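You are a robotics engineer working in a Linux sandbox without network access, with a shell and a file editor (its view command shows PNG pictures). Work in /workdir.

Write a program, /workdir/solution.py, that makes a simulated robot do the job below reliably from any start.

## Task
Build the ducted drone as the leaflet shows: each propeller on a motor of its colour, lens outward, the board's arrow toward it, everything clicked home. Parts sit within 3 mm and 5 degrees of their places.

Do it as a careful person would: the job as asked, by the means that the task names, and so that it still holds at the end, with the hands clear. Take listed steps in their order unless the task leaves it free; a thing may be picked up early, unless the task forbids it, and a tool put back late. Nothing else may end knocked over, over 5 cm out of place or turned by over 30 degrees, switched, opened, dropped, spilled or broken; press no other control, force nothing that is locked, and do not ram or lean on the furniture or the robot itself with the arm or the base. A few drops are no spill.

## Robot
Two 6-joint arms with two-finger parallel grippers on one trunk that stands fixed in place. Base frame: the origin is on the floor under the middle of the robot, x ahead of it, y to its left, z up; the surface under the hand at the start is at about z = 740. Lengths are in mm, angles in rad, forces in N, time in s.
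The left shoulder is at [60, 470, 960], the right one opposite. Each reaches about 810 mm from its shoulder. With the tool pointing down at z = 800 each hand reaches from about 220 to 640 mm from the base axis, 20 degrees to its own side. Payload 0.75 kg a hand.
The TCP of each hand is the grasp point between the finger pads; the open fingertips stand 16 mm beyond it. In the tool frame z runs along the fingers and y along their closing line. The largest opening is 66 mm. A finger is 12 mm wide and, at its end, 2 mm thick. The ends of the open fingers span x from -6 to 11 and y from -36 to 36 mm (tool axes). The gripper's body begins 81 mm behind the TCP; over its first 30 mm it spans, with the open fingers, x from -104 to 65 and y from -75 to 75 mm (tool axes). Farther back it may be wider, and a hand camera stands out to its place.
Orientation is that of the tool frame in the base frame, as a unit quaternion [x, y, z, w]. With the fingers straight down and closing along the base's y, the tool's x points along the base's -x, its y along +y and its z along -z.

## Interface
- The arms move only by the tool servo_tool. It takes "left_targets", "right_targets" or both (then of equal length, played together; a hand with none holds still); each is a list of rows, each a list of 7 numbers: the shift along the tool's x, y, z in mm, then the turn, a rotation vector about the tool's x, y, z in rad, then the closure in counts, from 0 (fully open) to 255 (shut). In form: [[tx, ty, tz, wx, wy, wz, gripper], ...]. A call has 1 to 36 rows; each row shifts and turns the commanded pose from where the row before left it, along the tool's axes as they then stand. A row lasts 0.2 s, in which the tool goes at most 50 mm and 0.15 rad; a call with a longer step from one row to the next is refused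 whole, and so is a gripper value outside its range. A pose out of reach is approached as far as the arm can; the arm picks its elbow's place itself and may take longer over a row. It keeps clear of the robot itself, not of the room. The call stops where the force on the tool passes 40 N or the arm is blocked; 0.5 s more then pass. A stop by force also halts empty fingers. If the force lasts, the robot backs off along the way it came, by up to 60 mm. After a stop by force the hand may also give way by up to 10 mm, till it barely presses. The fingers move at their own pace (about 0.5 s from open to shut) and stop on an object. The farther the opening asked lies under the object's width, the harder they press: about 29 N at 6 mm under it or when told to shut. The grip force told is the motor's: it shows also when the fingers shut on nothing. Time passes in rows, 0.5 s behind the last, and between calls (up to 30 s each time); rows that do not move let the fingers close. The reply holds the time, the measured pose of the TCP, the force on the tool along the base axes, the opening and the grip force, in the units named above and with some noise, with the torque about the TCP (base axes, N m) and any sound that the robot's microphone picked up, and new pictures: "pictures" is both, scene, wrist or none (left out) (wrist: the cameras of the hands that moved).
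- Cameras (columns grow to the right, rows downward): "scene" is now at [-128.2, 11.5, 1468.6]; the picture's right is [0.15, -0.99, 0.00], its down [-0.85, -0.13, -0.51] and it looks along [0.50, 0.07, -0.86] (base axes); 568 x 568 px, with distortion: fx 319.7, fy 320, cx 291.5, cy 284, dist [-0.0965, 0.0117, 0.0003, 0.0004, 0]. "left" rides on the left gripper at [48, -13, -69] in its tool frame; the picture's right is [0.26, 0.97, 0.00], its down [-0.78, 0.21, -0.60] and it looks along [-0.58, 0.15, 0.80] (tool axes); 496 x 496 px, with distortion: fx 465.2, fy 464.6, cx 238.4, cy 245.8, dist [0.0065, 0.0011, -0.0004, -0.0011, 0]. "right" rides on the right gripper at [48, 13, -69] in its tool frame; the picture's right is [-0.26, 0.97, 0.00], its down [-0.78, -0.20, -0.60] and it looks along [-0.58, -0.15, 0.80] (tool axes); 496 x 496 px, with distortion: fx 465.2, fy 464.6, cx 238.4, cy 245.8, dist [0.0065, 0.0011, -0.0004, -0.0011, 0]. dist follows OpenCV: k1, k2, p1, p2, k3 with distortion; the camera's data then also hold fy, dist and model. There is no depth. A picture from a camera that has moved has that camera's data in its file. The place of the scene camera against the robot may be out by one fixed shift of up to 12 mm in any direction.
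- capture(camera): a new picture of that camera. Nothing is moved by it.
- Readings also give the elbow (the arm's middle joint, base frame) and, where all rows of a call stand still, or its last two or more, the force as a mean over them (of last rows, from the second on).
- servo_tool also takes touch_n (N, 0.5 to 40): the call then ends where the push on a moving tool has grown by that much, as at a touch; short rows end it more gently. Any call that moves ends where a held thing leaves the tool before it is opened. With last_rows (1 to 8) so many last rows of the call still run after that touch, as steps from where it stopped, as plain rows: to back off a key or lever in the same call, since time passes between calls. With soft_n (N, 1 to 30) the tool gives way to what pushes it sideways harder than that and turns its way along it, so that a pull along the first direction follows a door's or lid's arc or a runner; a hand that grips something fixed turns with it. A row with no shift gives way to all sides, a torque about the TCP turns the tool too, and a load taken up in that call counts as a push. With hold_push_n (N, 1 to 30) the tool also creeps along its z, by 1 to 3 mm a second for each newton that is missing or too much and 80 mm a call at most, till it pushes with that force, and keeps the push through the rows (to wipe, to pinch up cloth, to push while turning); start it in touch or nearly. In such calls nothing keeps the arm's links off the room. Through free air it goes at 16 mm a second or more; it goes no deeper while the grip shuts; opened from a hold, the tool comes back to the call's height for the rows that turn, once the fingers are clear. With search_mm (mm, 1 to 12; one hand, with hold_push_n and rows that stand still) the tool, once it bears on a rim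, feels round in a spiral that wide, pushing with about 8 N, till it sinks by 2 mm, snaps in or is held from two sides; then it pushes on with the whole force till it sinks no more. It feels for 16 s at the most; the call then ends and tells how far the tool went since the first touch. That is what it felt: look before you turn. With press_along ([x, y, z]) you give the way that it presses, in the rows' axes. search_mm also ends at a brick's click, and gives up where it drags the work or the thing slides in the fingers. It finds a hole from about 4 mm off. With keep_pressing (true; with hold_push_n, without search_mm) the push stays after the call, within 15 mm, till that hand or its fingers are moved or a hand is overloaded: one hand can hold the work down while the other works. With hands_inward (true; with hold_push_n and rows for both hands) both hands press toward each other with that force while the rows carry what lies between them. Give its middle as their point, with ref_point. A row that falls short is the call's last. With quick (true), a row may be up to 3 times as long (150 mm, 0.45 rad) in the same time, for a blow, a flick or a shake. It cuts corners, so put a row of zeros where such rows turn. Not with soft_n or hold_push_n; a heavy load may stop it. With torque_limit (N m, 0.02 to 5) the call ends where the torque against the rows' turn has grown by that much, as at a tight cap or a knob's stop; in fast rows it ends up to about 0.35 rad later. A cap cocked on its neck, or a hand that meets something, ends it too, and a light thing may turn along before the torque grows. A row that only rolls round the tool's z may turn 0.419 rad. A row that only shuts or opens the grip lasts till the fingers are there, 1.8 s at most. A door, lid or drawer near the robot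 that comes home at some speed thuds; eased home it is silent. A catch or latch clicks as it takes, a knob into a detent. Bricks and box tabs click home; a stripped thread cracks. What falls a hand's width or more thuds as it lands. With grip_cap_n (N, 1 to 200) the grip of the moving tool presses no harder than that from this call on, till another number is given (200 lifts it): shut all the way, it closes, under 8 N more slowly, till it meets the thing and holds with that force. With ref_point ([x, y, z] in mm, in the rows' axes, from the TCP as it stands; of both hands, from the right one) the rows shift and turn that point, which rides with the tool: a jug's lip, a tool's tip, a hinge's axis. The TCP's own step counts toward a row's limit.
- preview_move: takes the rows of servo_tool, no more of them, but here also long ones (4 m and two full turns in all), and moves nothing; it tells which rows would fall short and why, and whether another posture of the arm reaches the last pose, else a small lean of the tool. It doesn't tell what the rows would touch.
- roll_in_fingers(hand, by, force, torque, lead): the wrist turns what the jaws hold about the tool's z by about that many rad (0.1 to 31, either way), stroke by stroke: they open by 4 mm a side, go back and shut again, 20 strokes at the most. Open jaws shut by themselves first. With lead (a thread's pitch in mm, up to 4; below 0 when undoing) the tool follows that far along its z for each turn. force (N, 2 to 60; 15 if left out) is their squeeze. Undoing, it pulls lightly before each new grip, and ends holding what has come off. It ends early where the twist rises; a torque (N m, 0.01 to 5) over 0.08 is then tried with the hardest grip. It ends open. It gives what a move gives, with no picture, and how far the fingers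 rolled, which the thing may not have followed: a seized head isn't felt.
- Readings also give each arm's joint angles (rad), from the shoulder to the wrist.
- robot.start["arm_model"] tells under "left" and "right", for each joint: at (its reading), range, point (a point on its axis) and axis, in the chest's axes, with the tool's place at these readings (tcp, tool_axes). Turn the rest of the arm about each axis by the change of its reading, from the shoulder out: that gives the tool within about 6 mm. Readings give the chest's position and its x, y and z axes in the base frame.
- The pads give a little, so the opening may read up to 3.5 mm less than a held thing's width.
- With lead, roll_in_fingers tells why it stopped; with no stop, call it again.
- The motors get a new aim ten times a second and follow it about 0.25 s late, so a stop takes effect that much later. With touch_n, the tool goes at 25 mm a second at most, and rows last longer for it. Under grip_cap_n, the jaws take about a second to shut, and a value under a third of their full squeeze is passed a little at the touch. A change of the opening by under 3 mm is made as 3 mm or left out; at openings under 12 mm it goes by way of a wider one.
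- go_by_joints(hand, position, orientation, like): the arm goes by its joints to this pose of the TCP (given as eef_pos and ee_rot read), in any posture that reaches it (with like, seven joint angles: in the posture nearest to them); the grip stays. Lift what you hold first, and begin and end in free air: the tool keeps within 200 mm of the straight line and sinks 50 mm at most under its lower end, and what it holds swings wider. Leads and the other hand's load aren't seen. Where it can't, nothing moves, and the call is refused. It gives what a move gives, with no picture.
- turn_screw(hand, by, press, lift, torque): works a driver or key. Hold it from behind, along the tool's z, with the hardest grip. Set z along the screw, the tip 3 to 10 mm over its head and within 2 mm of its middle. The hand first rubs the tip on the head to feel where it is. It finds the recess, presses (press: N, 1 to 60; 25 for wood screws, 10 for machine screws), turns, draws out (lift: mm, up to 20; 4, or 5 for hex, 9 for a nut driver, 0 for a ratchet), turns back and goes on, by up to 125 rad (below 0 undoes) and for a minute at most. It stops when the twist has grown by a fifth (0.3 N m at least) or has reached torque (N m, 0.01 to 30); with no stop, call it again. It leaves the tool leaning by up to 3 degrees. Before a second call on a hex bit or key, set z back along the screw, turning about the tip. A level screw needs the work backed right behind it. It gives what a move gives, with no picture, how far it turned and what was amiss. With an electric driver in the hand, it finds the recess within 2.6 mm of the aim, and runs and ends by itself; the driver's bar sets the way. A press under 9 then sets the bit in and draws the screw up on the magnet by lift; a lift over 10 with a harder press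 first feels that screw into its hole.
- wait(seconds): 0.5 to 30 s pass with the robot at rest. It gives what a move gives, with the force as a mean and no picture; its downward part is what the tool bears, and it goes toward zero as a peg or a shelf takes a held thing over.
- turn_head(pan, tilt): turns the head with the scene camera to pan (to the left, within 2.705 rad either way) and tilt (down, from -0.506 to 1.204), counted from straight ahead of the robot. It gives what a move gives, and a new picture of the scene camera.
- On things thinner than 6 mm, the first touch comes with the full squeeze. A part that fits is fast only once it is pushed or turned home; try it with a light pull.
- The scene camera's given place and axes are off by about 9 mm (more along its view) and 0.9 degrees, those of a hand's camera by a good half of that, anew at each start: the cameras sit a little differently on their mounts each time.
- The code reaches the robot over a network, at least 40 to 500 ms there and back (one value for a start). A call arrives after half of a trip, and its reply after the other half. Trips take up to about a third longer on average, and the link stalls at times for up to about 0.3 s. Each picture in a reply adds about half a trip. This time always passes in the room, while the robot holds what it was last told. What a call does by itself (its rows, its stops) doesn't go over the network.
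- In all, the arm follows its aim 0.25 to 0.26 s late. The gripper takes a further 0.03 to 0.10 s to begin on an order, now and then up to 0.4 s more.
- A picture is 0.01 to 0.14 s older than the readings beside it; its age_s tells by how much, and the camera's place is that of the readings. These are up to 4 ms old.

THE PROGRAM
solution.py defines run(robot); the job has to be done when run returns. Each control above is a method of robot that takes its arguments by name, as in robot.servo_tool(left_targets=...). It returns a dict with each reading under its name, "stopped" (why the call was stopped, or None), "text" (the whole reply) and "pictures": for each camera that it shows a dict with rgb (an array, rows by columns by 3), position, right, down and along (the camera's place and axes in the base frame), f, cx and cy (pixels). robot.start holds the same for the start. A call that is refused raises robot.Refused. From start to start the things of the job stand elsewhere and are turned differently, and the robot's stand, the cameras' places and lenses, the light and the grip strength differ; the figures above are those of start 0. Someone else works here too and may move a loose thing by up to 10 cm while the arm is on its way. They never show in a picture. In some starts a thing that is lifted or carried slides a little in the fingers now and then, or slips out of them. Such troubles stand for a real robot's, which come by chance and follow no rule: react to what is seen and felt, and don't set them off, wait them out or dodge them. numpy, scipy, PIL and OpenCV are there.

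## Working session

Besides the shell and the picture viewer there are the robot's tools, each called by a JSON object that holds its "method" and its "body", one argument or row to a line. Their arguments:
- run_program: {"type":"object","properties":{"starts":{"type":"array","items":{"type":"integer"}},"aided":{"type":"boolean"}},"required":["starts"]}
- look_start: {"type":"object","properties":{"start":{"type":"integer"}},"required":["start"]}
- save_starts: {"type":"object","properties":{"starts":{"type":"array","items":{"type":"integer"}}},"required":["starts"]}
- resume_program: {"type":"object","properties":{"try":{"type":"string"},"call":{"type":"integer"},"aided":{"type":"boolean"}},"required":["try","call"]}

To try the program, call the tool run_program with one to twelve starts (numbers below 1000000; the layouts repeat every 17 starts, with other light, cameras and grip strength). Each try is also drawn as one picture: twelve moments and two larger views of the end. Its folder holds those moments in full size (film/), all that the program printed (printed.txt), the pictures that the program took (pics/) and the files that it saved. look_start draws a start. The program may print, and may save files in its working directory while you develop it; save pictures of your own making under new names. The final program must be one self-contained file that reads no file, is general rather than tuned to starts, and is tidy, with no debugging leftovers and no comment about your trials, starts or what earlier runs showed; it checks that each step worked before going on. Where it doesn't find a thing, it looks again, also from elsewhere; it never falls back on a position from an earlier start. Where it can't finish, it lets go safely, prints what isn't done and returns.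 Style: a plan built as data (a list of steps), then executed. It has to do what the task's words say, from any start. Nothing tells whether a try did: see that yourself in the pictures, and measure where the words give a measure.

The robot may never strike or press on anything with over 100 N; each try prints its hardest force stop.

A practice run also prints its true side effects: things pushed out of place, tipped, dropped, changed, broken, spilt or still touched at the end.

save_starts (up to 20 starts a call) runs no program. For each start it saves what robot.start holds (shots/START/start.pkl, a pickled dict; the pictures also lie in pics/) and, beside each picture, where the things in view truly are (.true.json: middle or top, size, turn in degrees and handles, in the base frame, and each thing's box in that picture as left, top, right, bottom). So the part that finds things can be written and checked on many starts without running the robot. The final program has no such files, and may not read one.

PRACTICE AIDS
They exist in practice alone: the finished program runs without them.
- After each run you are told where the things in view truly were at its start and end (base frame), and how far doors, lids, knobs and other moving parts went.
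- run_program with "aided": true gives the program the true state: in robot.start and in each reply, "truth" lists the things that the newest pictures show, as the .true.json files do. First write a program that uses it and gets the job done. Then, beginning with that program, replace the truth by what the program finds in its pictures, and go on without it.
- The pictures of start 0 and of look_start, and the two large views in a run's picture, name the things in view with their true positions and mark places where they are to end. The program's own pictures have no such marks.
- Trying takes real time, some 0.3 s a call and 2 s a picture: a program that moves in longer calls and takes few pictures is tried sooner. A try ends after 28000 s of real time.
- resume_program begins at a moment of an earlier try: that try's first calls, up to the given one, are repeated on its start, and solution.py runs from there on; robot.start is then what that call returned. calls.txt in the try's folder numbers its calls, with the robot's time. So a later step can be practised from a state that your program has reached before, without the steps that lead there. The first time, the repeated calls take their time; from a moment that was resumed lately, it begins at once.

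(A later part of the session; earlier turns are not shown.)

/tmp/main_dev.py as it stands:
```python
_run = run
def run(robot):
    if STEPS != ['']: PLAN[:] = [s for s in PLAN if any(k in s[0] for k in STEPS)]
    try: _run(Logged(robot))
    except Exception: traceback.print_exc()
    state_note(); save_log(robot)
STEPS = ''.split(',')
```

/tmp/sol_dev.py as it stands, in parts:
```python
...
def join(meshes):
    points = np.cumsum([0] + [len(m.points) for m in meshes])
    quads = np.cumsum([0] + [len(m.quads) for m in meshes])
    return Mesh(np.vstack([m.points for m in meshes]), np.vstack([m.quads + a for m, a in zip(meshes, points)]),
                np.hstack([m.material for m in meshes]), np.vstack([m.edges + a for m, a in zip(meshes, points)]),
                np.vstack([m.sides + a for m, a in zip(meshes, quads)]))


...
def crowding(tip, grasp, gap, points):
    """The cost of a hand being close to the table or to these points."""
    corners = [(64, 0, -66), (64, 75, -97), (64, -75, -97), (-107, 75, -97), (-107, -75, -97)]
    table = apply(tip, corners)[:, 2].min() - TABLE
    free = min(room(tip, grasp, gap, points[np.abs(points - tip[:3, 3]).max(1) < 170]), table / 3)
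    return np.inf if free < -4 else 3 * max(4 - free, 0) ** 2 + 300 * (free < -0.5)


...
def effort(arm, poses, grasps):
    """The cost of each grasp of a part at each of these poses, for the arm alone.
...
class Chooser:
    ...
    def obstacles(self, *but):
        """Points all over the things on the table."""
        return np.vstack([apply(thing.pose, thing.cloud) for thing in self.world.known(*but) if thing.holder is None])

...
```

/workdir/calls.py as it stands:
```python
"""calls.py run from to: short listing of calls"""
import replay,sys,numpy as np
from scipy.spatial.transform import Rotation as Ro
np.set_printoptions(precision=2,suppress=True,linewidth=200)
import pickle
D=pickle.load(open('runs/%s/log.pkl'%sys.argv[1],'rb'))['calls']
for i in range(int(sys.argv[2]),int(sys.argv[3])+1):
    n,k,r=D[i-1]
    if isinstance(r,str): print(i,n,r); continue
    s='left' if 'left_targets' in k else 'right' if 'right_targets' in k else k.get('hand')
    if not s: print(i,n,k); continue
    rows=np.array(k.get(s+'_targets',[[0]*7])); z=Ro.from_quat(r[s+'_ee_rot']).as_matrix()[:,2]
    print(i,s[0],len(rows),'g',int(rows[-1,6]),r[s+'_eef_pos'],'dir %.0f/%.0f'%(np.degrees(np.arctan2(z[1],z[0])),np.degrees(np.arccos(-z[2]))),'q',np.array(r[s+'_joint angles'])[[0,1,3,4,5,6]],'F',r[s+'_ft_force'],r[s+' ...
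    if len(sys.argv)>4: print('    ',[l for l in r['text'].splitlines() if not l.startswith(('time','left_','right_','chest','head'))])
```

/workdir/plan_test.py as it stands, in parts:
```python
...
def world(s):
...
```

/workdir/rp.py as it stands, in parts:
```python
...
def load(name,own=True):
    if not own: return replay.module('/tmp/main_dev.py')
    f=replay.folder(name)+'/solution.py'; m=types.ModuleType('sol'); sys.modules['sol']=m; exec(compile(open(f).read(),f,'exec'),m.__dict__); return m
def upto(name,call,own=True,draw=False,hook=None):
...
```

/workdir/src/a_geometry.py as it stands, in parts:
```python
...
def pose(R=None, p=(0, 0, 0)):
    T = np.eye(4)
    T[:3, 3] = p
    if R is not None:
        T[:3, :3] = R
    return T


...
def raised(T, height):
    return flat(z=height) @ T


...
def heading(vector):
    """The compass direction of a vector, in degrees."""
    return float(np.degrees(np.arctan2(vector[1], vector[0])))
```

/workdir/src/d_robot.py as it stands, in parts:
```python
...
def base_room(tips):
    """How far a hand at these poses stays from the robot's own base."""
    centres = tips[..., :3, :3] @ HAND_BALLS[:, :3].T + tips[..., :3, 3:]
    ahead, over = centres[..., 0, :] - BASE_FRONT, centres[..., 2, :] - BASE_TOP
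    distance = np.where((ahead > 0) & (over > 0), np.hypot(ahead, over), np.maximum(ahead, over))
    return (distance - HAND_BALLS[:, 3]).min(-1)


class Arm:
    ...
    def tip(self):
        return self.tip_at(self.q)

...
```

```bash
cd /workdir; awk '$1>=312 && $1<=365' runs/030_start114/notes.txt | grep -v "trim\|fingers" | cut -c1-190 | head -70; awk '$1>=14 && $1<=26' runs/030_start110/notes.txt | grep -v "trim\|fingers\|option" | cut -c1-190
```

```text
312    track left duct 4 share 0.87 hits 111 odd 1.3 blur 0/0 [-0.24  0.12  0.17 -0.01  0.11  0.02] (426.7 -57.4 754.4) yaw -135.1 tilt 0.6
312    track left chassis share 0.89 hits 344 odd 2.1 blur 0/0 [-0.14  0.08 -0.17 -0.19  0.48 -0.11] (360.6 -7.6 740.9) yaw 89.7 tilt 0.2
312   went to 14.00 [ 0.57  0.29  0.29 -0.16  3.18  6.75] [ 11.4 -12.1  -2.3]
314    track left duct 4 share 0.88 hits 113 odd 0.5 blur 0/0 [-0.23  0.08  0.05 -0.01  0.02  0.01] (425.4 -56.3 757.3) yaw -135.6 tilt 0.3
314    track left chassis share 0.90 hits 344 odd 0.6 blur 0/0 [-0.16  0.06 -0.07  0.18 -0.06  0.02] (361.0 -7.6 740.4) yaw 89.6 tilt 0.2
314   align [-0.11 -0.18  0.21  0.11  0.07  0.22]
315    track left duct 4 share 0.51 hits 49 odd 1.2 blur 0/0 [ 0.17  0.17  0.24 -0.06  0.03  0.08] (423.4 -55.1 747.6) yaw -135.8 tilt 0.1
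315    track left duct 4 share 0.65 hits 60 odd 3.6 blur 14/5 [-2.98 -0.24  0.63  0.27  0.86 -0.41] (423.5 -55.9 748.6) yaw -136.0 tilt 3.1
315    track left duct 4 share 0.68 hits 62 odd 0.7 blur 50/55 [-0.86  1.19  1.63  0.02  1.44 -1.36] (424.1 -55.2 749.6) yaw -135.5 tilt 1.9
315    track left chassis share 0.87 hits 309 odd 0.3 blur 8/3 [-0.1   0.04 -0.14 -0.09 -0.23  0.33] (360.6 -7.6 740.1) yaw 89.7 tilt 0.2
315   went to 0.00 [ 0.81 -2.93 -0.64  1.24 -0.15  1.71] [-3.   3.7  4.3]
316    track left duct 4 share 0.74 hits 88 odd 11.1 blur 0/0 [ 1.57  0.35 -0.18 -0.28 -0.14 -0.17] (425.2 -57.6 748.5) yaw -135.4 tilt 1.3
316    track left chassis share 0.83 hits 312 odd 1.5 blur 9/3 [-0.09  0.1  -0.03  1.46  0.18 -0.11] (362.1 -8.4 740.5) yaw 89.7 tilt 0.1
316   went to 0.00 [ 0.59  0.7  -0.06  1.81  1.15  1.17] [-9.8 11.7  3.2]
317   pressed 7 [393.83 -27.72 761.12] [ 7.5 -7.3  9.9] 2.90
322    track right chassis share 0.86 hits 410 odd 2.1 blur 7/1 [-0.41  0.07  0.01 -1.48  0.6   1.07] (362.9 -8.5 740.0) yaw 89.7 tilt 0.5
322    track right duct 4 share 1.00 hits 284 odd 9.6 blur 11/3 [ 0.01  4.33  3.11  1.02 -0.92  3.29] (427.5 -57.7 750.3) yaw -135.5 tilt 4.6
325   pressed 11 [429.01 -58.64 762.9 ] [-1.  -0.6 13.8] 65.00
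326   pressed 17 [429.03 -59.04 762.44] [ 2.9  3.7 20.1] 64.70
327   pressed 23 [428.75 -59.82 762.15] [ 8.2  8.3 24.8] 64.50
328   pressed 29 [428.74 -60.88 761.26] [ 7.   8.  30.3] 64.00
331    track right chassis share 0.77 hits 311 odd 1.8 blur 7/3 [-0.05 -0.12 -0.34 -0.94 -0.77 -0.88] (361.4 -9.7 740.6) yaw 89.9 tilt 0.2
331    track right duct 4 share 0.95 hits 273 odd 37.8 blur 7/3 [ 2.63  1.24  1.06 -2.55  0.09  2.9 ] (429.6 -59.1 748.2) yaw -135.4 tilt 6.1
331    track right duct 4 share 0.95 hits 281 odd 9.7 blur 18/15 [ 2.74  1.66  0.62 -2.55  0.11  2.88] (429.6 -59.1 748.3) yaw -134.8 tilt 6.2
332    track right chassis share 0.80 hits 545 odd 0.5 blur 5/1 [-0.03 -0.08 -0.15 -0.39 -0.77  0.09] (361.1 -9.8 740.1) yaw 89.9 tilt 0.1
332    track right duct 4 share 0.89 hits 280 odd 2.3 blur 6/1 [ 0.24 -0.03  0.15 -0.27 -0.64  1.29] (429.5 -59.4 748.1) yaw -134.9 tilt 6.0
332    track right chassis share 0.80 hits 556 odd 0.1 blur 0/0 [-0.1  -0.05 -0.03  0.01  0.   -0.07] (361.2 -9.4 740.5) yaw 89.8 tilt 0.1
332    track right duct 4 share 0.88 hits 276 odd 0.3 blur 0/0 [ 0.09 -0.04  0.09 -0.01 -0.03  0.29] (429.4 -59.5 748.2) yaw -135.0 tilt 6.0
332   checked again [-5.9  -0.06 -0.   -0.99  5.08  1.05]
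332 SETBACK the duct 4 is not in its seat 
336 taking duct 4 1.05 right
337    track right duct 4 share 0.98 hits 176 odd 0.6 blur 4/1 [-0.16 -0.28 -0.14 -0.37  0.33 -0.09] (429.8 -59.8 748.6) yaw -135.1 tilt 5.6
338    track right duct 4 share 0.89 hits 204 odd 0.5 blur 4/1 [-0.18  0.11  0.04  0.11 -0.05 -0.32] (429.2 -59.6 748.7) yaw -135.1 tilt 6.0
339    track right duct 4 share 0.90 hits 213 odd 3.4 blur 4/1 [-0.61 -0.38 -0.18  0.03  0.26  0.18] (429.8 -59.5 748.4) yaw -135.2 tilt 5.4
341    track right duct 4 share 0.95 hits 222 odd 1.1 blur 0/0 [-0.31 -0.18 -0.1  -0.08  0.08 -0.12] (429.6 -59.6 748.6) yaw -135.2 tilt 5.6
341   align [ 0.18 -0.35 -0.05  0.5   0.14  0.71]
342 grip duct 4 gap 2.10 off [-0.15  0.24 -0.02 -0.03  0.5   0.96]
344    track right chassis share 0.81 hits 440 odd 10.6 blur 3/1 [ 0.09  0.84 -0.55  0.24  1.2  -0.04] (362.0 -8.7 741.2) yaw 90.7 tilt 0.5
344    track right duct 4 share 0.89 hits 158 odd 7.1 blur 7/5 [ 0.94 -2.01 -1.59  0.91  1.34  1.62] (429.8 -58.4 788.1) yaw -135.1 tilt 3.8
345    track right duct 4 share 0.88 hits 157 odd 0.2 blur 0/0 [-0.02 -0.03  0.09  0.03  0.02  0.13] (425.7 -55.5 794.8) yaw -150.1 tilt 0.3
345    track right chassis share 0.80 hits 475 odd 2.1 blur 4/1 [ 0.21  0.42 -0.34  0.26  0.06 -0.04] (361.4 -9.1 740.6) yaw 90.5 tilt 0.3
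346    track right duct 4 share 0.83 hits 152 odd 1.0 blur 0/0 [-0.27  0.21  0.08 -0.08 -0.08  0.09] (426.9 -52.8 773.1) yaw -149.9 tilt 1.4
346    track right chassis share 0.78 hits 382 odd 1.5 blur 3/1 [ 0.01  0.35 -0.18  0.06  0.04  0.16] (361.6 -9.2 740.4) yaw 90.4 tilt 0.3
346   went to 14.00 [-0.42  1.02 -0.11 -2.51 -2.29 13.89] [1.6 1.2 2.5]
348    track right duct 4 share 0.84 hits 152 odd 0.6 blur 0/0 [-0.21  0.14  0.08 -0.05 -0.06  0.07] (427.3 -54.7 772.7) yaw -150.3 tilt 1.3
348    track right chassis share 0.76 hits 387 odd 1.1 blur 0/0 [-0.01  0.17 -0.1   0.08 -0.19  0.18] (361.5 -9.2 740.2) yaw 90.3 tilt 0.2
348   align [ 0.09  0.44  0.51 -0.11  0.56 -0.23]
349    track right duct 4 share 0.82 hits 149 odd 0.4 blur 0/0 [-0.08  0.13  0.07 -0.06 -0.04 -0.03] (426.4 -56.1 764.6) yaw -150.3 tilt 0.7
349    track right chassis share 0.78 hits 317 odd 0.3 blur 7/3 [ 0.04  0.07 -0.11  0.08  0.4  -0.21] (361.7 -9.2 740.9) yaw 90.3 tilt 0.1
349   went to 0.00 [ 0.21  0.59 -0.58 -0.4   0.39  4.88] [1.6 1.  2.1]
350    track right duct 4 share 0.83 hits 158 odd 0.3 blur 0/0 [-0.05  0.13  0.07 -0.05 -0.   -0.01] (426.1 -56.0 760.8) yaw -149.9 tilt 0.3
350    track right chassis share 0.78 hits 296 odd 0.1 blur 8/3 [ 0.01  0.06 -0.08 -0.15  0.03 -0.13] (361.5 -9.4 740.6) yaw 90.3 tilt 0.1
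350   went to 0.00 [ 0.23  0.23 -0.18 -0.34  0.03  1.36] [-5.9 -7.8  0.1]
351    track right duct 4 share 0.82 hits 152 odd 0.2 blur 0/0 [-0.07  0.09  0.03 -0.06 -0.02  0.02] (427.0 -54.0 759.7) yaw -150.0 tilt 0.8
351    track right chassis share 0.77 hits 289 odd 0.4 blur 0/0 [ 0.01 -0.01 -0.03 -0.07 -0.02  0.17] (361.7 -9.3 740.3) yaw 90.3 tilt 0.1
351   went to 14.00 [-0.14  0.66 -0.23 -2.03 -1.28 12.47] [ 7.3  9.5 -2.4]
352    track right duct 4 share 0.78 hits 99 odd 0.6 blur 0/0 [-0.01  0.05  0.12 -0.1  -0.03 -0.08] (425.1 -55.6 750.5) yaw -149.7 tilt 0.2
352    track right chassis share 0.77 hits 252 odd 0.2 blur 9/3 [-0.    0.12 -0.02  0.06 -0.21  0.23] (361.5 -9.2 740.2) yaw 90.3 tilt 0.2
352   went to 0.00 [ 0.07 -0.08  0.02  0.39 -0.61  3.43] [0.4 1.5 1.5]
353    track right duct 4 share 0.74 hits 105 odd 3.1 blur 0/0 [-0.35 -0.05 -0.06 -0.22  0.07  0.02] (426.1 -55.8 747.2) yaw -149.7 tilt 0.5
353    track right chassis share 0.75 hits 244 odd 5.8 blur 9/3 [-0.48 -0.42 -0.31 -0.17 -0.84  1.67] (362.1 -9.4 738.6) yaw 90.2 tilt 0.6
353   went to 0.00 [-0.32 -0.13  0.06 -0.02 -0.52  0.9 ] [-1.2 -1.   3.9]
354   pressed 7 [402.9  -20.8  761.67] [-4.5 -4.  11.1] 2.10
358    track right chassis share 0.85 hits 344 odd 5.0 blur 5/1 [-0.39  0.66 -0.4   0.86  0.43  0.84] (362.0 -8.0 740.1) yaw 91.0 tilt 0.6
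358    track right duct 4 share 1.00 hits 310 odd 1.0 blur 10/5 [-0.2  -0.44 -0.42 -0.97 -0.92 -1.44] (425.9 -55.2 749.2) yaw -149.4 tilt 0.3
361   pressed 11 [427.28 -53.94 760.67] [ 5.5  5.  17.3] 65.00
362 TEXT heard: snap
362   pressed 17 [426.88 -54.82 759.42] [ 4.4  5.6 19.8] 64.70
365    track right chassis share 0.84 hits 334 odd 1.4 blur 7/3 [-0.12  0.3  -0.34 -0.12  0.93  0.28] (362.4 -8.4 740.8) yaw 91.1 tilt 0.2
365    track right duct 4 share 0.98 hits 319 odd 0.3 blur 6/3 [-0.34 -0.07 -0.03  0.05  0.13 -0.47] (426.9 -54.4 747.8) yaw -149.0 tilt 0.4
 14    track right parts tray share 0.84 hits 98 odd 6.0 blur 4/1 [ 0.23 -0.67  0.1  -0.02 -0.28  3.52] (455.6 -263.6 736.3) yaw -0.1 tilt 0.6
 14    track right battery share 1.00 hits 14 odd 1.4 blur 0/0 [ 0.17 -0.69  0.41  0.1   0.63 -1.97] (526.4 -319.8 747.3) yaw 21.3 tilt 0.3
 14    track right flight board share 1.00 hits 37 odd 3.2 blur 4/1 [-0.22  0.11 -0.09 -1.01  0.65  3.88] (459.5 -200.5 753.4) yaw -179.5 tilt 0.4
 14    track right nose camera share 1.00 hits 87 odd 3.3 blur 0/0 [-1.77  0.83  0.23  0.1   0.26  0.63] (295.6 -357.5 739.7) yaw 8.7 tilt 4.3
 14    track right antenna share 0.97 hits 32 odd 1.0 blur 3/1 [-0.47 -0.17  0.26  0.01  0.21  2.07] (394.6 -395.1 747.2) yaw 176.1 tilt 90.5
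 14    found right pink propeller 1 share 0.91 hits 94 odd 1.2 blur 20/5 [-1.29  0.85 -0.49 -1.82 -1.38 -4.68] (389.1 -211.6 754.3) yaw 92.3 tilt 1.4
 14    found right pink propeller 2 share 0.91 hits 113 odd 1.9 blur 21/5 [-0.37  0.15 -0.4   0.17  0.14 -7.61] (339.9 -317.2 757.5) yaw 91.6 tilt 0.3
 14    found right green propeller 1 share 0.91 hits 101 odd 1.6 blur 19/5 [-0.63  0.09 -0.84  0.52 -1.24 -6.79] (388.5 -316.6 756.2) yaw 89.3 tilt 0.7
 15    track right parts tray share 0.86 hits 203 odd 1.2 blur 4/1 [ 0.19 -0.17 -0.08 -1.07 -0.65  0.31] (453.8 -264.7 739.0) yaw 0.3 tilt 0.3
 15    track right chassis share 0.00 hits 0 odd 0.5 blur 4/1 [ 0.19  0.01  0.15 -0.13  0.43 -1.03] (518.6 6.7 741.4) yaw -106.8 tilt 0.2
 15    track right flight board share 1.00 hits 54 odd 0.2 blur 3/1 [ 0.03 -0.18 -0.19  0.25 -0.1   0.55] (457.6 -200.0 755.2) yaw -179.3 tilt 0.0
 15    track right pink propeller 1 share 0.88 hits 100 odd 1.9 blur 0/0 [-0.82  0.4  -0.23  0.55  1.02 -0.12] (390.3 -210.5 754.6) yaw 92.7 tilt 2.0
 15    track right pink propeller 2 share 0.84 hits 82 odd 6.4 blur 0/0 [-0.23  0.23 -0.08  0.27  0.84  3.1 ] (342.1 -315.8 754.9) yaw 91.7 tilt 0.6
 15    track right green propeller 1 share 0.93 hits 13 odd 1.2 blur 0/0 [ 0.17 -0.4   0.24 -0.22  0.58  0.84] (389.7 -316.0 755.7) yaw 88.8 tilt 0.7
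 15    found right green propeller 2 share 0.88 hits 105 odd 1.1 blur 21/5 [-0.13  0.4   0.12 -0.4  -0.1  -5.7 ] (340.4 -211.3 755.7) yaw 89.5 tilt 0.4
 15 STEP slide the chassis within easy reach time 85
 15 workplace (370.0 0.0 740.0) yaw -91.7 tilt 0.0 right cost 11 from 249 free 20
 16    track right chassis share 0.07 hits 57 odd 25.1 blur 5/1 [-1.3   0.18 -0.55  1.25  7.49 -0.45] (522.7 10.0 745.8) yaw -106.2 tilt 1.3
 16    track right chassis share 0.92 hits 654 odd 81.1 blur 12/21 [ -0.6   -0.4   -0.88 -17.72  21.39  14.46] (549.6 2.7 744.2) yaw -106.4 tilt 1.1
 16    track right chassis share 0.92 hits 654 odd 11.2 blur 41/77 [ -0.6   -0.39  -0.89 -17.72  21.39  14.49] (549.6 2.7 744.2) yaw -106.3 tilt 1.1
 17    track right chassis share 0.05 hits 51 odd 3.2 blur 4/1 [-0.52 -0.04 -0.3   0.23  1.17 -0.23] (548.4 3.3 741.3) yaw -106.2 tilt 0.6
 17    track right chassis share 0.10 hits 81 odd 87.1 blur 14/21 [ -1.5   -6.03   5.69 -14.34  18.32   7.36] (571.0 -1.1 747.6) yaw -114.6 tilt 1.3
 17    track right chassis share 0.80 hits 438 odd 20.7 blur 49/121 [  0.39  -0.56   0.88 -32.62  32.72  31.35] (603.0 -4.0 740.2) yaw -107.3 tilt 0.4
 22 SETBACK the right arm cannot reach 
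 26 workplace (370.0 0.0 740.0) yaw -92.3 tilt 0.0 left cost 11 from 1037 free 20
```

```bash
cd /workdir; cat > t34.py <<'EOF'
import glob,re,sys,numpy as np
for f in sorted(glob.glob('runs/%s_start*/notes.txt'%sys.argv[1])):
    step=None;seq=[]
    def flush():
        if step and 'duct' in step and seq: print(f.split('/')[1][-3:],step[-1],side,' '.join(seq))
    side=''
    for l in open(f):
        if ' STEP ' in l:
            flush(); step=l.split('STEP')[1].split('time')[0].strip(); seq=[]
        elif 'taking' in l: side=l.split()[-1][0]
        elif 'went to' in l:
            m=re.findall(r'\[([^\]]*)\]',l); o=np.array(m[0].split(),float)
            seq.append(('|' if 'to 14' in l else '')+'%.1f/%.1f/%.1f'%(np.hypot(*o[3:5]),np.hypot(*o[:2]),o[5]))
        elif 'pressed' in l: seq.append('P'+l.split()[2])
        elif 'snap' in l: seq.append('SNAP')
        elif 'SETBACK' in l: seq.append('SETBACK')
    flush()
EOF
python t34.py 030 | cut -c1-200; python calls.py 030_start118 274 279 x | cut -c1-200
```

```text
110 1 l |0.3/0.2/10.4 0.5/2.2/5.9 2.7/0.3/2.8 1.3/0.2/1.9 |5.1/1.1/17.3 1.5/2.1/2.6 0.8/0.1/-0.5 P7 P11 SNAP P17
110 2 l |2.7/0.9/13.4 2.9/0.9/0.5 2.3/0.6/-2.8 |1.0/0.1/9.3 0.3/0.2/4.5 1.3/1.9/0.3 P7 P11 SNAP P17
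110 3 l |2.1/1.0/13.8 1.8/1.0/0.7 2.4/0.3/-1.2 |3.0/0.5/10.1 0.9/0.6/4.6 0.6/0.4/2.2 P7 P11 SNAP P17
110 4 l |2.6/0.8/14.8 1.5/0.3/3.7 1.2/0.5/-1.7 |1.6/0.3/11.9 1.1/0.3/3.8 0.6/1.3/0.4 P7 P11 P17 SNAP P23
111 1 l |1.4/0.3/11.0 1.9/0.4/2.7 1.8/0.2/0.1 |1.9/0.5/10.8 0.9/0.5/2.1 1.3/0.4/-0.3 P7 P11 P17 SNAP P23
111 2 l |4.0/0.8/14.6 2.0/0.6/4.6 0.7/0.0/-1.3 |1.4/0.4/9.7 0.6/0.1/4.2 0.1/0.3/0.9 P7 P11 SNAP P17
111 3 l |3.0/0.6/5.9 0.8/0.1/3.4 0.7/0.4/-3.4 |1.2/0.2/7.3 1.1/0.5/0.9 1.2/0.4/0.8 P7 P11 P17 SNAP P23
111 4 l |0.9/0.2/11.7 2.1/0.5/1.8 1.1/0.4/-1.2 |4.1/1.0/11.6 0.7/0.3/3.1 0.8/0.3/1.6 P7 P11 P17 SNAP P23
112 1 l |1.5/0.4/12.4 0.7/1.0/3.6 0.6/0.3/-1.4 |0.4/0.0/9.0 0.1/0.2/3.2 0.6/0.3/-0.1 P7 P11 P17 SNAP P23
112 2 l |3.5/0.9/13.2 0.8/0.3/2.4 0.5/0.2/-1.1 |2.8/0.8/10.2 0.5/0.2/4.2 0.3/0.2/0.0 P7 P11 SNAP P17
112 3 l |1.6/0.3/9.7 1.9/0.3/0.1 2.7/0.6/-4.7 |0.6/0.2/6.0 1.0/0.3/3.3 0.4/0.1/0.8 P7 P11 SNAP P17
112 4 l |1.2/0.4/12.5 0.8/0.4/1.7 0.4/0.1/-0.9 |2.7/0.5/10.3 0.4/0.1/4.1 0.5/0.2/-0.5 P7 P11 P17 SNAP P23
113 1 l |2.3/0.5/12.5 3.3/0.8/0.3 1.8/0.3/-0.8 |1.6/0.4/8.9 0.6/0.3/3.0 0.9/0.1/0.6 P7 P11 P17 SNAP P23
113 2 l |2.2/1.0/15.3 1.7/0.1/3.1 3.1/0.6/0.4 1.6/0.1/-1.9 |1.9/0.5/9.5 1.6/0.3/5.4 0.4/0.4/0.6 P7 P11 SNAP P17
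113 3 l |1.5/0.8/11.9 0.3/1.2/1.9 1.5/0.2/-3.3 |1.8/0.3/7.3 0.3/0.3/4.2 0.4/0.5/0.9 P7 P11 SNAP P17
113 4 l |2.8/0.9/15.4 1.1/0.2/1.9 1.2/0.3/-0.3 |1.9/0.5/12.1 0.9/1.3/4.2 0.4/0.9/1.2 P7 P11 P17 SNAP P23
114 1 l |3.4/0.8/13.6 2.2/1.0/4.4 0.6/0.3/-1.5 |1.9/0.5/9.5 0.8/0.1/3.9 0.8/0.2/0.6 P7 P11 SNAP P17
114 2 l |3.2/1.0/13.9 0.7/0.4/3.8 0.7/0.3/2.2 |3.4/0.8/13.3 0.8/0.4/3.3 0.3/0.3/-0.3 P7 P11 SNAP P17
114 3 l |3.0/0.7/14.0 1.0/0.8/1.7 0.3/0.5/-1.4 |2.0/0.6/10.5 0.4/0.1/3.7 1.3/0.3/2.4 P7 P11 P17 SNAP P23
114 4 r |2.5/0.3/9.3 2.7/0.7/2.6 2.5/0.4/-3.6 |3.2/0.6/6.8 1.2/3.0/1.7 2.1/0.9/1.2 P7 P11 P17 P23 P29 SETBACK |3.4/1.1/13.9 0.6/0.6/4.9 0.3/0.3/1.4 |2.4/0.7/12.5 0.7/0.1/3.4 0.5/0.3/0.9 P7 P11 SNAP P1
115 1 l |1.4/0.4/13.7 0.7/0.0/3.7 3.2/0.7/2.5 2.5/0.6/-4.6 |0.8/0.4/8.5 0.8/0.5/2.3 0.5/0.2/0.5 P7 P11 SNAP P17
115 2 l |2.0/0.6/13.9 1.2/0.3/1.7 1.4/0.2/-1.0 |2.3/0.6/11.4 0.6/0.2/4.1 1.1/2.9/0.7 P7 P11 P17 SNAP P23
115 3 l |3.1/0.8/11.1 1.4/1.4/1.0 2.5/0.1/-0.4 |3.1/0.5/10.5 1.9/0.7/4.0 0.5/1.7/1.0 P7 P11 P17 SNAP P23
115 4 l |2.1/0.8/12.1 1.2/0.6/3.8 1.2/0.1/-0.5 |1.7/0.4/11.6 0.2/0.3/3.4 1.3/0.1/0.2 P7 P11 P17 SNAP P23
116 1 l |3.4/0.5/13.7 0.7/0.8/3.0 1.5/0.2/-1.1 |2.2/0.5/9.5 1.7/1.4/3.3 1.2/0.2/0.5 P7 P11 P17 SNAP P23
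116 2 l |3.4/0.9/14.2 0.7/0.2/2.9 0.4/0.1/-2.5 |2.6/0.6/8.8 0.3/0.2/3.1 0.1/1.0/0.3 P7 P11 P17 SNAP P23
116 3 l |4.2/1.3/13.5 2.2/0.5/6.0 1.6/0.4/3.2 3.3/0.9/-5.5 1.8/0.6/-3.7 |1.9/0.4/5.5 0.9/0.9/1.8 0.5/0.0/1.4 P7 P11 SNAP P17
116 4 l |3.0/0.9/13.2 2.6/0.3/2.5 1.6/0.3/-1.9 |2.1/0.5/10.3 0.2/0.3/2.4 0.6/0.2/1.0 P7 P11 SNAP P17
117 1 l |3.0/1.0/13.1 1.2/0.3/2.7 0.3/0.2/-1.1 |2.8/0.9/10.2 0.7/0.3/5.0 0.7/0.1/0.8 P7 P11 SNAP P17
117 2 l |0.7/0.8/9.7 0.5/1.0/6.0 1.1/0.1/0.7 |0.4/0.2/12.1 0.3/0.3/2.9 0.5/0.1/-0.6 P7 P11 P17 SNAP P23
117 3 l |1.9/0.6/13.1 1.2/0.3/1.8 2.7/0.3/-1.7 |1.7/0.1/8.8 0.8/0.5/2.7 0.4/0.1/0.4 P7 P11 P17 SNAP P23
117 4 l |3.8/1.2/14.3 2.6/0.6/-2.1 1.2/0.4/-6.0 |0.7/0.1/9.4 0.4/0.2/2.8 0.8/1.6/0.2 P7 P11 SNAP P17
118 1 l |1.6/0.4/11.2 1.3/0.3/3.3 1.0/0.2/-3.3 |1.0/0.3/8.4 0.5/0.3/1.4 1.0/1.3/-1.3 P7 P11 SNAP P17
118 2 l |3.6/0.9/13.9 0.8/0.5/4.2 0.6/0.1/-0.1 |1.7/0.6/10.9 0.7/0.1/4.7 0.2/0.3/0.8 P7 P11 P17 P23 P29 SETBACK P11 P17 P23 P29 SETBACK P11 P17 P23 P29 SETBACK SNAP P11
118 3 l |1.9/0.9/12.3 2.8/1.0/2.5 1.3/0.5/-3.9 |0.7/0.2/5.5 1.2/1.3/2.1 0.2/1.4/1.6 P7 P11 P17 SNAP P23
118 4 l |3.8/0.9/13.1 4.6/0.7/0.6 0.4/0.3/-1.4 |2.3/0.6/10.5 2.2/0.4/3.6 0.5/2.2/-0.4 P7 P11 SNAP P17
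119 1 l |2.6/1.0/13.1 1.7/0.2/1.4 1.4/0.4/-2.3 |3.2/0.8/10.7 0.5/0.3/2.7 1.3/0.2/-0.1 P7 P11 P17 SNAP P23
119 2 l |2.3/0.7/13.4 1.4/0.4/3.4 0.2/0.2/-1.8 |2.0/0.4/9.1 1.5/0.7/3.2 0.4/1.6/0.6 P7 P11 P17 P23 SNAP P29
119 3 l |3.0/0.9/13.8 1.3/0.4/3.7 1.0/0.4/-2.8 |0.4/0.4/7.2 1.5/0.1/4.2 0.9/0.1/0.2 P7 P11 SNAP P17
119 4 l |3.2/1.2/13.5 0.8/1.0/2.9 1.4/0.4/-2.2 |1.3/0.5/9.6 1.8/0.5/3.3 1.1/0.5/-0.7 P7 P11 P17 SNAP P23
120 1 l |0.9/0.4/10.4 1.6/0.5/2.6 0.4/0.2/-1.2 |1.5/0.3/10.7 1.5/0.6/3.8 0.7/1.5/0.0 P7 P11 SNAP P17
120 2 l |4.3/1.3/13.3 1.6/0.6/4.9 2.3/0.7/0.4 |3.1/0.8/11.6 1.3/0.5/5.6 3.4/0.7/2.5 0.2/0.4/-0.0 P7 P11 P17 SNAP P23
120 3 l |2.6/0.7/13.1 0.7/0.5/3.9 1.0/0.3/-0.8 |2.9/0.6/12.1 0.7/0.3/2.6 2.1/1.3/-2.7 P7 P11 P17 SNAP P23
120 4 l |1.4/0.6/13.3 1.0/0.3/4.1 2.3/0.3/0.2 |4.2/1.1/12.6 0.6/0.2/3.2 0.7/0.2/0.4 P7 P11 P17 SNAP P23
121 1 l |1.5/0.6/12.0 2.3/0.6/1.3 0.9/0.3/-1.1 |1.7/0.4/8.4 1.0/1.6/5.5 0.8/0.1/1.2 P7 P11 SNAP P17
121 2 l |2.6/0.7/13.7 0.5/0.2/5.1 4.2/1.2/2.1 0.6/0.7/-1.4 |2.5/0.9/10.4 0.7/0.2/4.4 0.8/0.3/1.5 P7 P11 P17 P23 SNAP P29
121 3 l |1.6/0.7/11.1 2.5/0.6/0.7 0.7/0.3/-3.5 |0.7/0.2/6.8 0.3/0.1/2.2 0.5/1.2/1.1 P7 P11 SNAP P17
121 4 l |2.0/0.8/13.6 0.4/0.3/2.0 0.4/0.1/-1.2 |3.2/0.8/10.8 0.6/0.1/3.8 0.3/0.1/0.4 P7 P11 SNAP P17
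274 l 8 g 0 [249.8, 133.1, 775.9] dir -9/1 q [ 1.07  0.46  1.96 -0.03  0.7   0.08] F [-2.5, 4.9, 9.9] 65.4 
     ["left joints allow a turn about the tool's z of: [3.142, -2.967]"]
275 l 5 g 0 [250.2, 133.0, 775.0] dir -20/2 q [ 1.07  0.46  1.97 -0.03  0.69  0.08] F [2.2, -2.6, 16.9] 64.6 
     ["left joints allow a turn about the tool's z of: [3.142, -2.967]"]
276 l 5 g 0 [250.1, 133.3, 774.5] dir -21/2 q [ 1.07  0.46  1.97 -0.03  0.69  0.08] F [2.8, -4.9, 18.8] 64.6 
     ["left joints allow a turn about the tool's z of: [0.175, -2.443]"]
277 l 5 g 0 [249.9, 133.3, 774.2] dir -21/2 q [ 1.07  0.46  1.97 -0.03  0.69  0.08] F [0.6, -1.5, 17.6] 64.2 
     ["left joints allow a turn about the tool's z of: [0.0, -2.443]"]
278 l 5 g 0 [249.8, 133.6, 774.2] dir -20/2 q [ 1.07  0.46  1.97 -0.03  0.69  0.08] F [1.5, -1.8, 18.9] 64.2 
     ["left joints allow a turn about the tool's z of: [0.0, -2.443]"]
279 l 1 g 0 [251.1, 129.9, 776.7] dir -35/2 q [ 1.07  0.46  1.96 -0.02  0.69  0.08] F [-2.2, 2.8, -4.0] 64.2 
     ["left joints allow a turn about the tool's z of: [3.142, -2.967]"]
```

```bash
cd /workdir; sed -n 128,238p src/d_robot.py; python - <<'EOF'
import pickle
D=pickle.load(open('/workdir/runs/030_start118/log.pkl','rb'))['calls']
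print(D[277][2]['text'])
EOF
```

```text
HAND_BALLS = np.array([(x, side * y, z, radius) for side in (1, -1) for x, y, z, radius in
                       ((0, 30, -16, 32), (-4, 38, -60, 46), (32, 28, -106, 40), (-109, 42, -110, 10))])
BASE_FRONT, BASE_TOP = 162.0, 825.0


def base_room(tips):
    """How far a hand at these poses stays from the robot's own base."""
    centres = tips[..., :3, :3] @ HAND_BALLS[:, :3].T + tips[..., :3, 3:]
    ahead, over = centres[..., 0, :] - BASE_FRONT, centres[..., 2, :] - BASE_TOP
    distance = np.where((ahead > 0) & (over > 0), np.hypot(ahead, over), np.maximum(ahead, over))
    return (distance - HAND_BALLS[:, 3]).min(-1)


class Arm:
    """One arm. Its joints are waist, shoulder, elbow, roll, wrist and twist; q holds their readings."""

    ELBOW, FOREARM, HAND, TIP = np.array([59.55, 0, 300]), 300.0, 199.7, flat(2.5, 0, 16)
    LOW, HIGH = np.array([-2.6, -1.0, 0.4, -2.8, 0.25, -2.9]), np.array([2.6, 1.19, 2.6, 2.8, 2.1, 2.9])
    STIFFNESS = np.array([150, 265, 227, 40, 100, 20]) * 1e3
    SLACK, SCATTER = np.array([1, 7, 4, 1, 3, 1]) / 1000, np.array([1.6, 4, 5, 2.5, 4.5, 3]) / 1000
    DRIFT = spread(0.35, 1.0)

    def __init__(self, robot, side, beliefs):
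        self.robot, self.side, self.beliefs, start = robot, side, beliefs, robot.start
        self.shoulder = np.add(start['arm_model'][side]['point'][1], (0, 0, start['chest position'][2]))
        self.signs = np.array([-1, 1, 1, -1, 1, -1] if side == 'left' else [1] * 6)
        self.read(start)
        self.picture = Picture(start['pictures'][side])
        self.picture.fresh = False
        self.mount = inv(self.forward(self.q)[0] @ self.TIP) @ self.picture.pose
        self.aim, self.closure, self.grasp, self.clicks, self.pops = self.forward(self.q)[0], 0, None, 0, []
        self.way, self.learned, self.astray = np.ones(6), {1: np.zeros(6), -1: np.zeros(6)}, False
        beliefs.reset(side + ' joints', np.diag(np.radians([1, 1, 1, 2, 2, 4]) ** 2))
        beliefs.reset(side + ' tool', spread(0.7, 2))
        beliefs.reset(side + ' drift', self.DRIFT)
        beliefs.reset(side + ' mount', spread(0.35, (3.5, 3.5, 8)))
        self.fingers = Thing(side + ' fingers', FINGERS, beliefs)
        self.fingers.put(self.tip, spread(0.05, 0.05), self)

    # ---- kinematics
    def forward(self, q):
        """The TCP's pose at these joint angles, and its turn and shift for each joint's turn."""
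        waist = rz(q[0])
        upper = waist @ ry(q[1])
        fore = upper @ ry(q[2] - np.pi / 2)
        rolled = fore @ rx(q[3])
        hand = rolled @ ry(q[4])
        elbow = self.shoulder + upper @ self.ELBOW
        wrist = elbow + fore[:, 0] * self.FOREARM
        tcp = wrist + hand[:, 0] * self.HAND
        axes = np.array([UP, waist[:, 1], waist[:, 1], fore[:, 0], rolled[:, 1], hand[:, 0]])
        arms = tcp - np.array([self.shoulder, self.shoulder, elbow, wrist, wrist, wrist])
        return pose(hand @ rx(q[5]) @ ry(np.pi / 2), tcp), np.vstack([axes.T, np.cross(axes, arms).T])

    def inverse(self, tcp):
        """Joint angles for one TCP pose or a stack of them; NaN where it is too far."""
        x, y, z = np.moveaxis(tcp[..., :3, 3] - self.HAND * tcp[..., :3, 2] - self.shoulder, -1, 0)
        out, upper, fore = np.hypot(x, y), length(self.ELBOW), self.FOREARM
        far, bend = np.hypot(out, z), np.arctan2(self.ELBOW[0], self.ELBOW[2])
        far = np.where((far < upper + fore - 0.5) & (far > 50), far, np.nan)
        waist = np.arctan2(y, x)
        shoulder = np.arctan2(out, z) - np.arccos((upper ** 2 + far ** 2 - fore ** 2) / (2 * upper * far)) - bend
        elbow = np.pi - np.arccos((upper ** 2 + fore ** 2 - far ** 2) / (2 * upper * fore)) + bend
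        c, s, cp, sp = np.cos(waist), np.sin(waist), np.sin(shoulder + elbow), -np.cos(shoulder + elbow)
        axes = np.stack([c * cp, s * cp, -sp, -s, c, 0 * c, c * sp, s * sp, cp], -1).reshape(np.shape(c) + (3, 3))
        M = axes @ tcp[..., :3, :3]
        return np.stack([waist, shoulder, elbow, np.arctan2(M[..., 1, 2], -M[..., 2, 2]),
                         np.arccos(np.clip(M[..., 0, 2], -1, 1)), np.arctan2(M[..., 0, 1], -M[..., 0, 0])], -1)

    @property
    def extra(self):
        """From the TCP as read to the fingertips as they truly stand."""
        return self.TIP @ nudge(self.beliefs[self.side + ' tool'] + self.beliefs[self.side + ' drift'])

    def tip_at(self, q):
        return self.forward(q + self.beliefs[self.side + ' joints'])[0] @ self.extra

    def solve(self, tip):
        """The readings at which the fingertips truly have this pose."""
        return self.inverse(tip @ inv(self.extra)) - self.beliefs[self.side + ' joints']

    def allows(self, q):
        return ((q > self.LOW) & (q < self.HIGH)).all(-1)

    def reading_for(self, tip):
        q = self.solve(tip)
        if not self.allows(q):
            raise Setback(f'the {self.side} arm cannot reach')
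        return q

    def strain(self, tips):
        """How awkward poses are for the arm: 0 if easy, infinite if it can't take them."""
        q, room = self.solve(tips), base_room(raised(tips, -15))
        near = np.clip(1 - np.minimum(q - self.LOW, self.HIGH - q) / (0.3, 0.2, 0.3, 0.5, 0.25, 0.5), 0, 1)
        stretched = np.clip(0.85 - q[..., 2], 0, None) ** 2 * 200
        cost = 30 * (near ** 2).sum(-1) + stretched + np.abs(q[..., 5]) + np.clip(30 - room, 0, None) ** 2 / 12
        return np.where(self.allows(q) & (room > 8), cost, np.inf)

    @property
    def tip(self):
        return self.tip_at(self.q)

    @property
    def camera(self):
        return self.tip @ self.mount @ nudge(self.beliefs[self.side + ' mount'])

    def slopes(self, point):
        """How the hand turns round a point and shifts with each group of unknowns."""
        tcp, jacobian = self.forward(self.q + self.beliefs[self.side + ' joints'])
        tip = tcp @ self.extra
time: 684.9
left_eef_pos: [249.8, 133.6, 774.2]
left_ee_rot: [0.481, 0.877, 0.002, 0.013]
left_ft_force: [1.5, -1.8, 18.9]
left_wrist_torque: [-0.3, -0.08, 0.01]
left_grip_width: 64.2
left_grip_force: 0.1
left_joint angles: [1.066, 0.463, 0.0, 1.97, -0.026, 0.688, 0.082]
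left_elbow: [151.0, 305.9, 1202.1]
right_eef_pos: [295.0, -507.5, 1010.4]
right_ee_rot: [-0.062, 0.998, -0.028, -0.008]
right_ft_force: [-0.2, 0.5, 0.5]
right_wrist_torque: [0.03, 0.01, 0.0]
right_grip_width: 21.7
right_grip_force: 0.1
right_joint angles: [-0.108, -0.382, 0.0, 2.124, -0.059, 1.407, -0.223]
right_elbow: [4.1, -463.9, 1260.8]
left joints allow a turn about the tool's z of: [0.0, -2.443]
chest position: [0.1, -0.0, 960.2]
chest axes: [[1.0, 0.0, 0.0001], [0.0, 1.0, 0.0001], [-0.0001, -0.0001, 1.0]]
head pan, tilt: [0.0, 0.948]
```

```bash
cd /workdir; cat > t35.py <<'EOF'
import rp,numpy as np
def hook(S,i):
    if 'b' in S.OPT and i+1 in (274,275,276,277,278,291,292,293,294,308,309,310,311,327,328,329):
        a=S.OPT['b'].world.left
        print(i+1,'aim',(a.aim@a.TIP)[:3,3],'room aim %.1f'%S.base_room(a.aim@a.TIP),'tip',a.tip[:3,3],'yaw %.0f'%S.heading(a.tip[:3,0]),'room-15 %.1f'%S.base_room(S.raised(a.tip,-15)), [v for k,v in S.CALLS[-1][2].items() if 'left joints allow' in k])
S,b=rp.upto('030_start118',330,hook=hook)
w=b.world; th=w.things['duct 2']; pushes=th.kind.pushes; pts=b.chooser.obstacles(th)
for arm in w.arms:
    e=S.effort(arm,[th.pose],pushes)[0]
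    for g,c in zip(pushes,e):
        if c<150:
            T=th.pose@g.tip
            print(arm.side,'yaw %.0f'%S.heading(T[:3,0]),'lean %.0f'%np.degrees(np.arccos(-T[2,2])),'effort %.0f'%c,'cost %.0f'%g.cost,'crowd %.0f'%S.crowding(T,g,g.gap,pts),'room %.0f'%S.base_room(S.raised(T,-15)))
EOF
python t35.py 2>&1 | grep -v Setback | head -90
```

```text
274 aim [249.18 132.02 758.46] room aim 9.8 tip [248.71 138.37 775.13] yaw 127 room-15 11.5 [[3.142, -2.967]]
275 aim [244.85 139.91 752.56] room aim 6.2 tip [248.88 135.88 761.26] yaw 126 room-15 11.2 [[3.142, -2.967]]
276 aim [241.84 145.39 747.45] room aim 3.7 tip [249.33 135.63 760.3 ] yaw 126 room-15 10.7 [[3.142, -2.967]]
277 aim [239.29 150.05 742.9 ] room aim 1.6 tip [249.18 135.92 759.82] yaw 126 room-15 10.3 [[0.175, -2.443]]
278 aim [237.15 153.94 738.63] room aim -0.1 tip [248.99 135.94 759.57] yaw 126 room-15 10.1 [[0.0, -2.443]]
291 aim [244.95 137.06 748.47] room aim 6.7 tip [251.74 129.11 763.85] yaw 127 room-15 14.4 [[3.142, -2.967]]
292 aim [242.56 141.47 743.52] room aim 4.8 tip [252.09 128.85 763.18] yaw 127 room-15 14.2 [[3.142, -2.967]]
293 aim [240.05 146.09 738.52] room aim 2.8 tip [252.43 129.   762.33] yaw 127 room-15 14.2 [[3.142, -2.967]]
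294 aim [237.62 150.56 734.05] room aim -0.1 tip [252.47 129.39 761.97] yaw 127 room-15 13.7 [[0.0, -1.92]]
308 aim [244.82 140.11 747.79] room aim 7.6 tip [252.7  127.96 764.08] yaw 127 room-15 16.0 [[3.142, -2.967]]
309 aim [242.28 144.71 742.93] room aim 5.5 tip [253.04 127.92 763.45] yaw 127 room-15 16.0 [[3.142, -2.967]]
310 aim [239.95 148.94 738.11] room aim 3.6 tip [252.94 128.51 762.78] yaw 127 room-15 15.8 [[3.142, -2.967]]
311 aim [237.17 153.97 733.45] room aim 0.9 tip [252.79 128.54 762.11] yaw 127 room-15 15.2 [[3.142, -2.967]]
327 aim [254.89 122.97 791.82] room aim 20.7 tip [248.66 134.53 771.96] yaw 127 room-15 12.7 [[3.142, -2.967]]
328 aim [249.03 133.55 754.15] room aim 10.8 tip [249.77 132.43 776.63] yaw 127 room-15 13.6 [[3.142, -2.967]]
329 aim [245.44 140.07 749.24] room aim 7.7 tip [249.84 133.47 761.09] yaw 127 room-15 13.0 [[3.142, -2.967]]
right yaw -68 lean 16 effort 65 cost 3 crowd 8 room 12
left yaw -38 lean 0 effort 47 cost 0 crowd 0 room 15
left yaw -38 lean 8 effort 43 cost 2 crowd 0 room 22
left yaw -23 lean 0 effort 16 cost 0 crowd 22 room 19
left yaw -23 lean 8 effort 13 cost 2 crowd 29 room 31
left yaw -23 lean 16 effort 20 cost 3 crowd 38 room 39
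left yaw -8 lean 0 effort 13 cost 0 crowd 473 room 19
left yaw -8 lean 8 effort 3 cost 2 crowd 439 room 34
left yaw -8 lean 16 effort 6 cost 3 crowd 432 room 47
left yaw 7 lean 0 effort 12 cost 0 crowd 473 room 19
left yaw 7 lean 8 effort 3 cost 2 crowd 479 room 34
left yaw 7 lean 16 effort 3 cost 3 crowd inf room 47
left yaw 22 lean 0 effort 12 cost 0 crowd inf room 19
left yaw 22 lean 8 effort 3 cost 2 crowd inf room 32
left yaw 22 lean 16 effort 3 cost 3 crowd inf room 40
left yaw 37 lean 0 effort 18 cost 0 crowd inf room 16
left yaw 37 lean 8 effort 7 cost 2 crowd inf room 23
left yaw 37 lean 16 effort 3 cost 3 crowd inf room 29
left yaw 52 lean 0 effort 38 cost 0 crowd inf room 10
left yaw 52 lean 8 effort 21 cost 2 crowd inf room 15
left yaw 52 lean 16 effort 11 cost 3 crowd inf room 20
left yaw 67 lean 8 effort 41 cost 2 crowd 362 room 9
left yaw 67 lean 16 effort 30 cost 3 crowd 393 room 12
left yaw 112 lean 0 effort 41 cost 0 crowd 0 room 8
left yaw 127 lean 0 effort 25 cost 0 crowd 0 room 13
left yaw 142 lean 0 effort 27 cost 0 crowd 0 room 12
left yaw 157 lean 0 effort 22 cost 0 crowd 29 room 14
left yaw 172 lean 0 effort 13 cost 0 crowd 473 room 18
left yaw -173 lean 0 effort 12 cost 0 crowd 475 room 19
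left yaw -158 lean 0 effort 23 cost 0 crowd inf room 14
left yaw -143 lean 0 effort 29 cost 0 crowd inf room 12
left yaw -128 lean 0 effort 28 cost 0 crowd inf room 13
left yaw -113 lean 0 effort 43 cost 0 crowd 362 room 9
```

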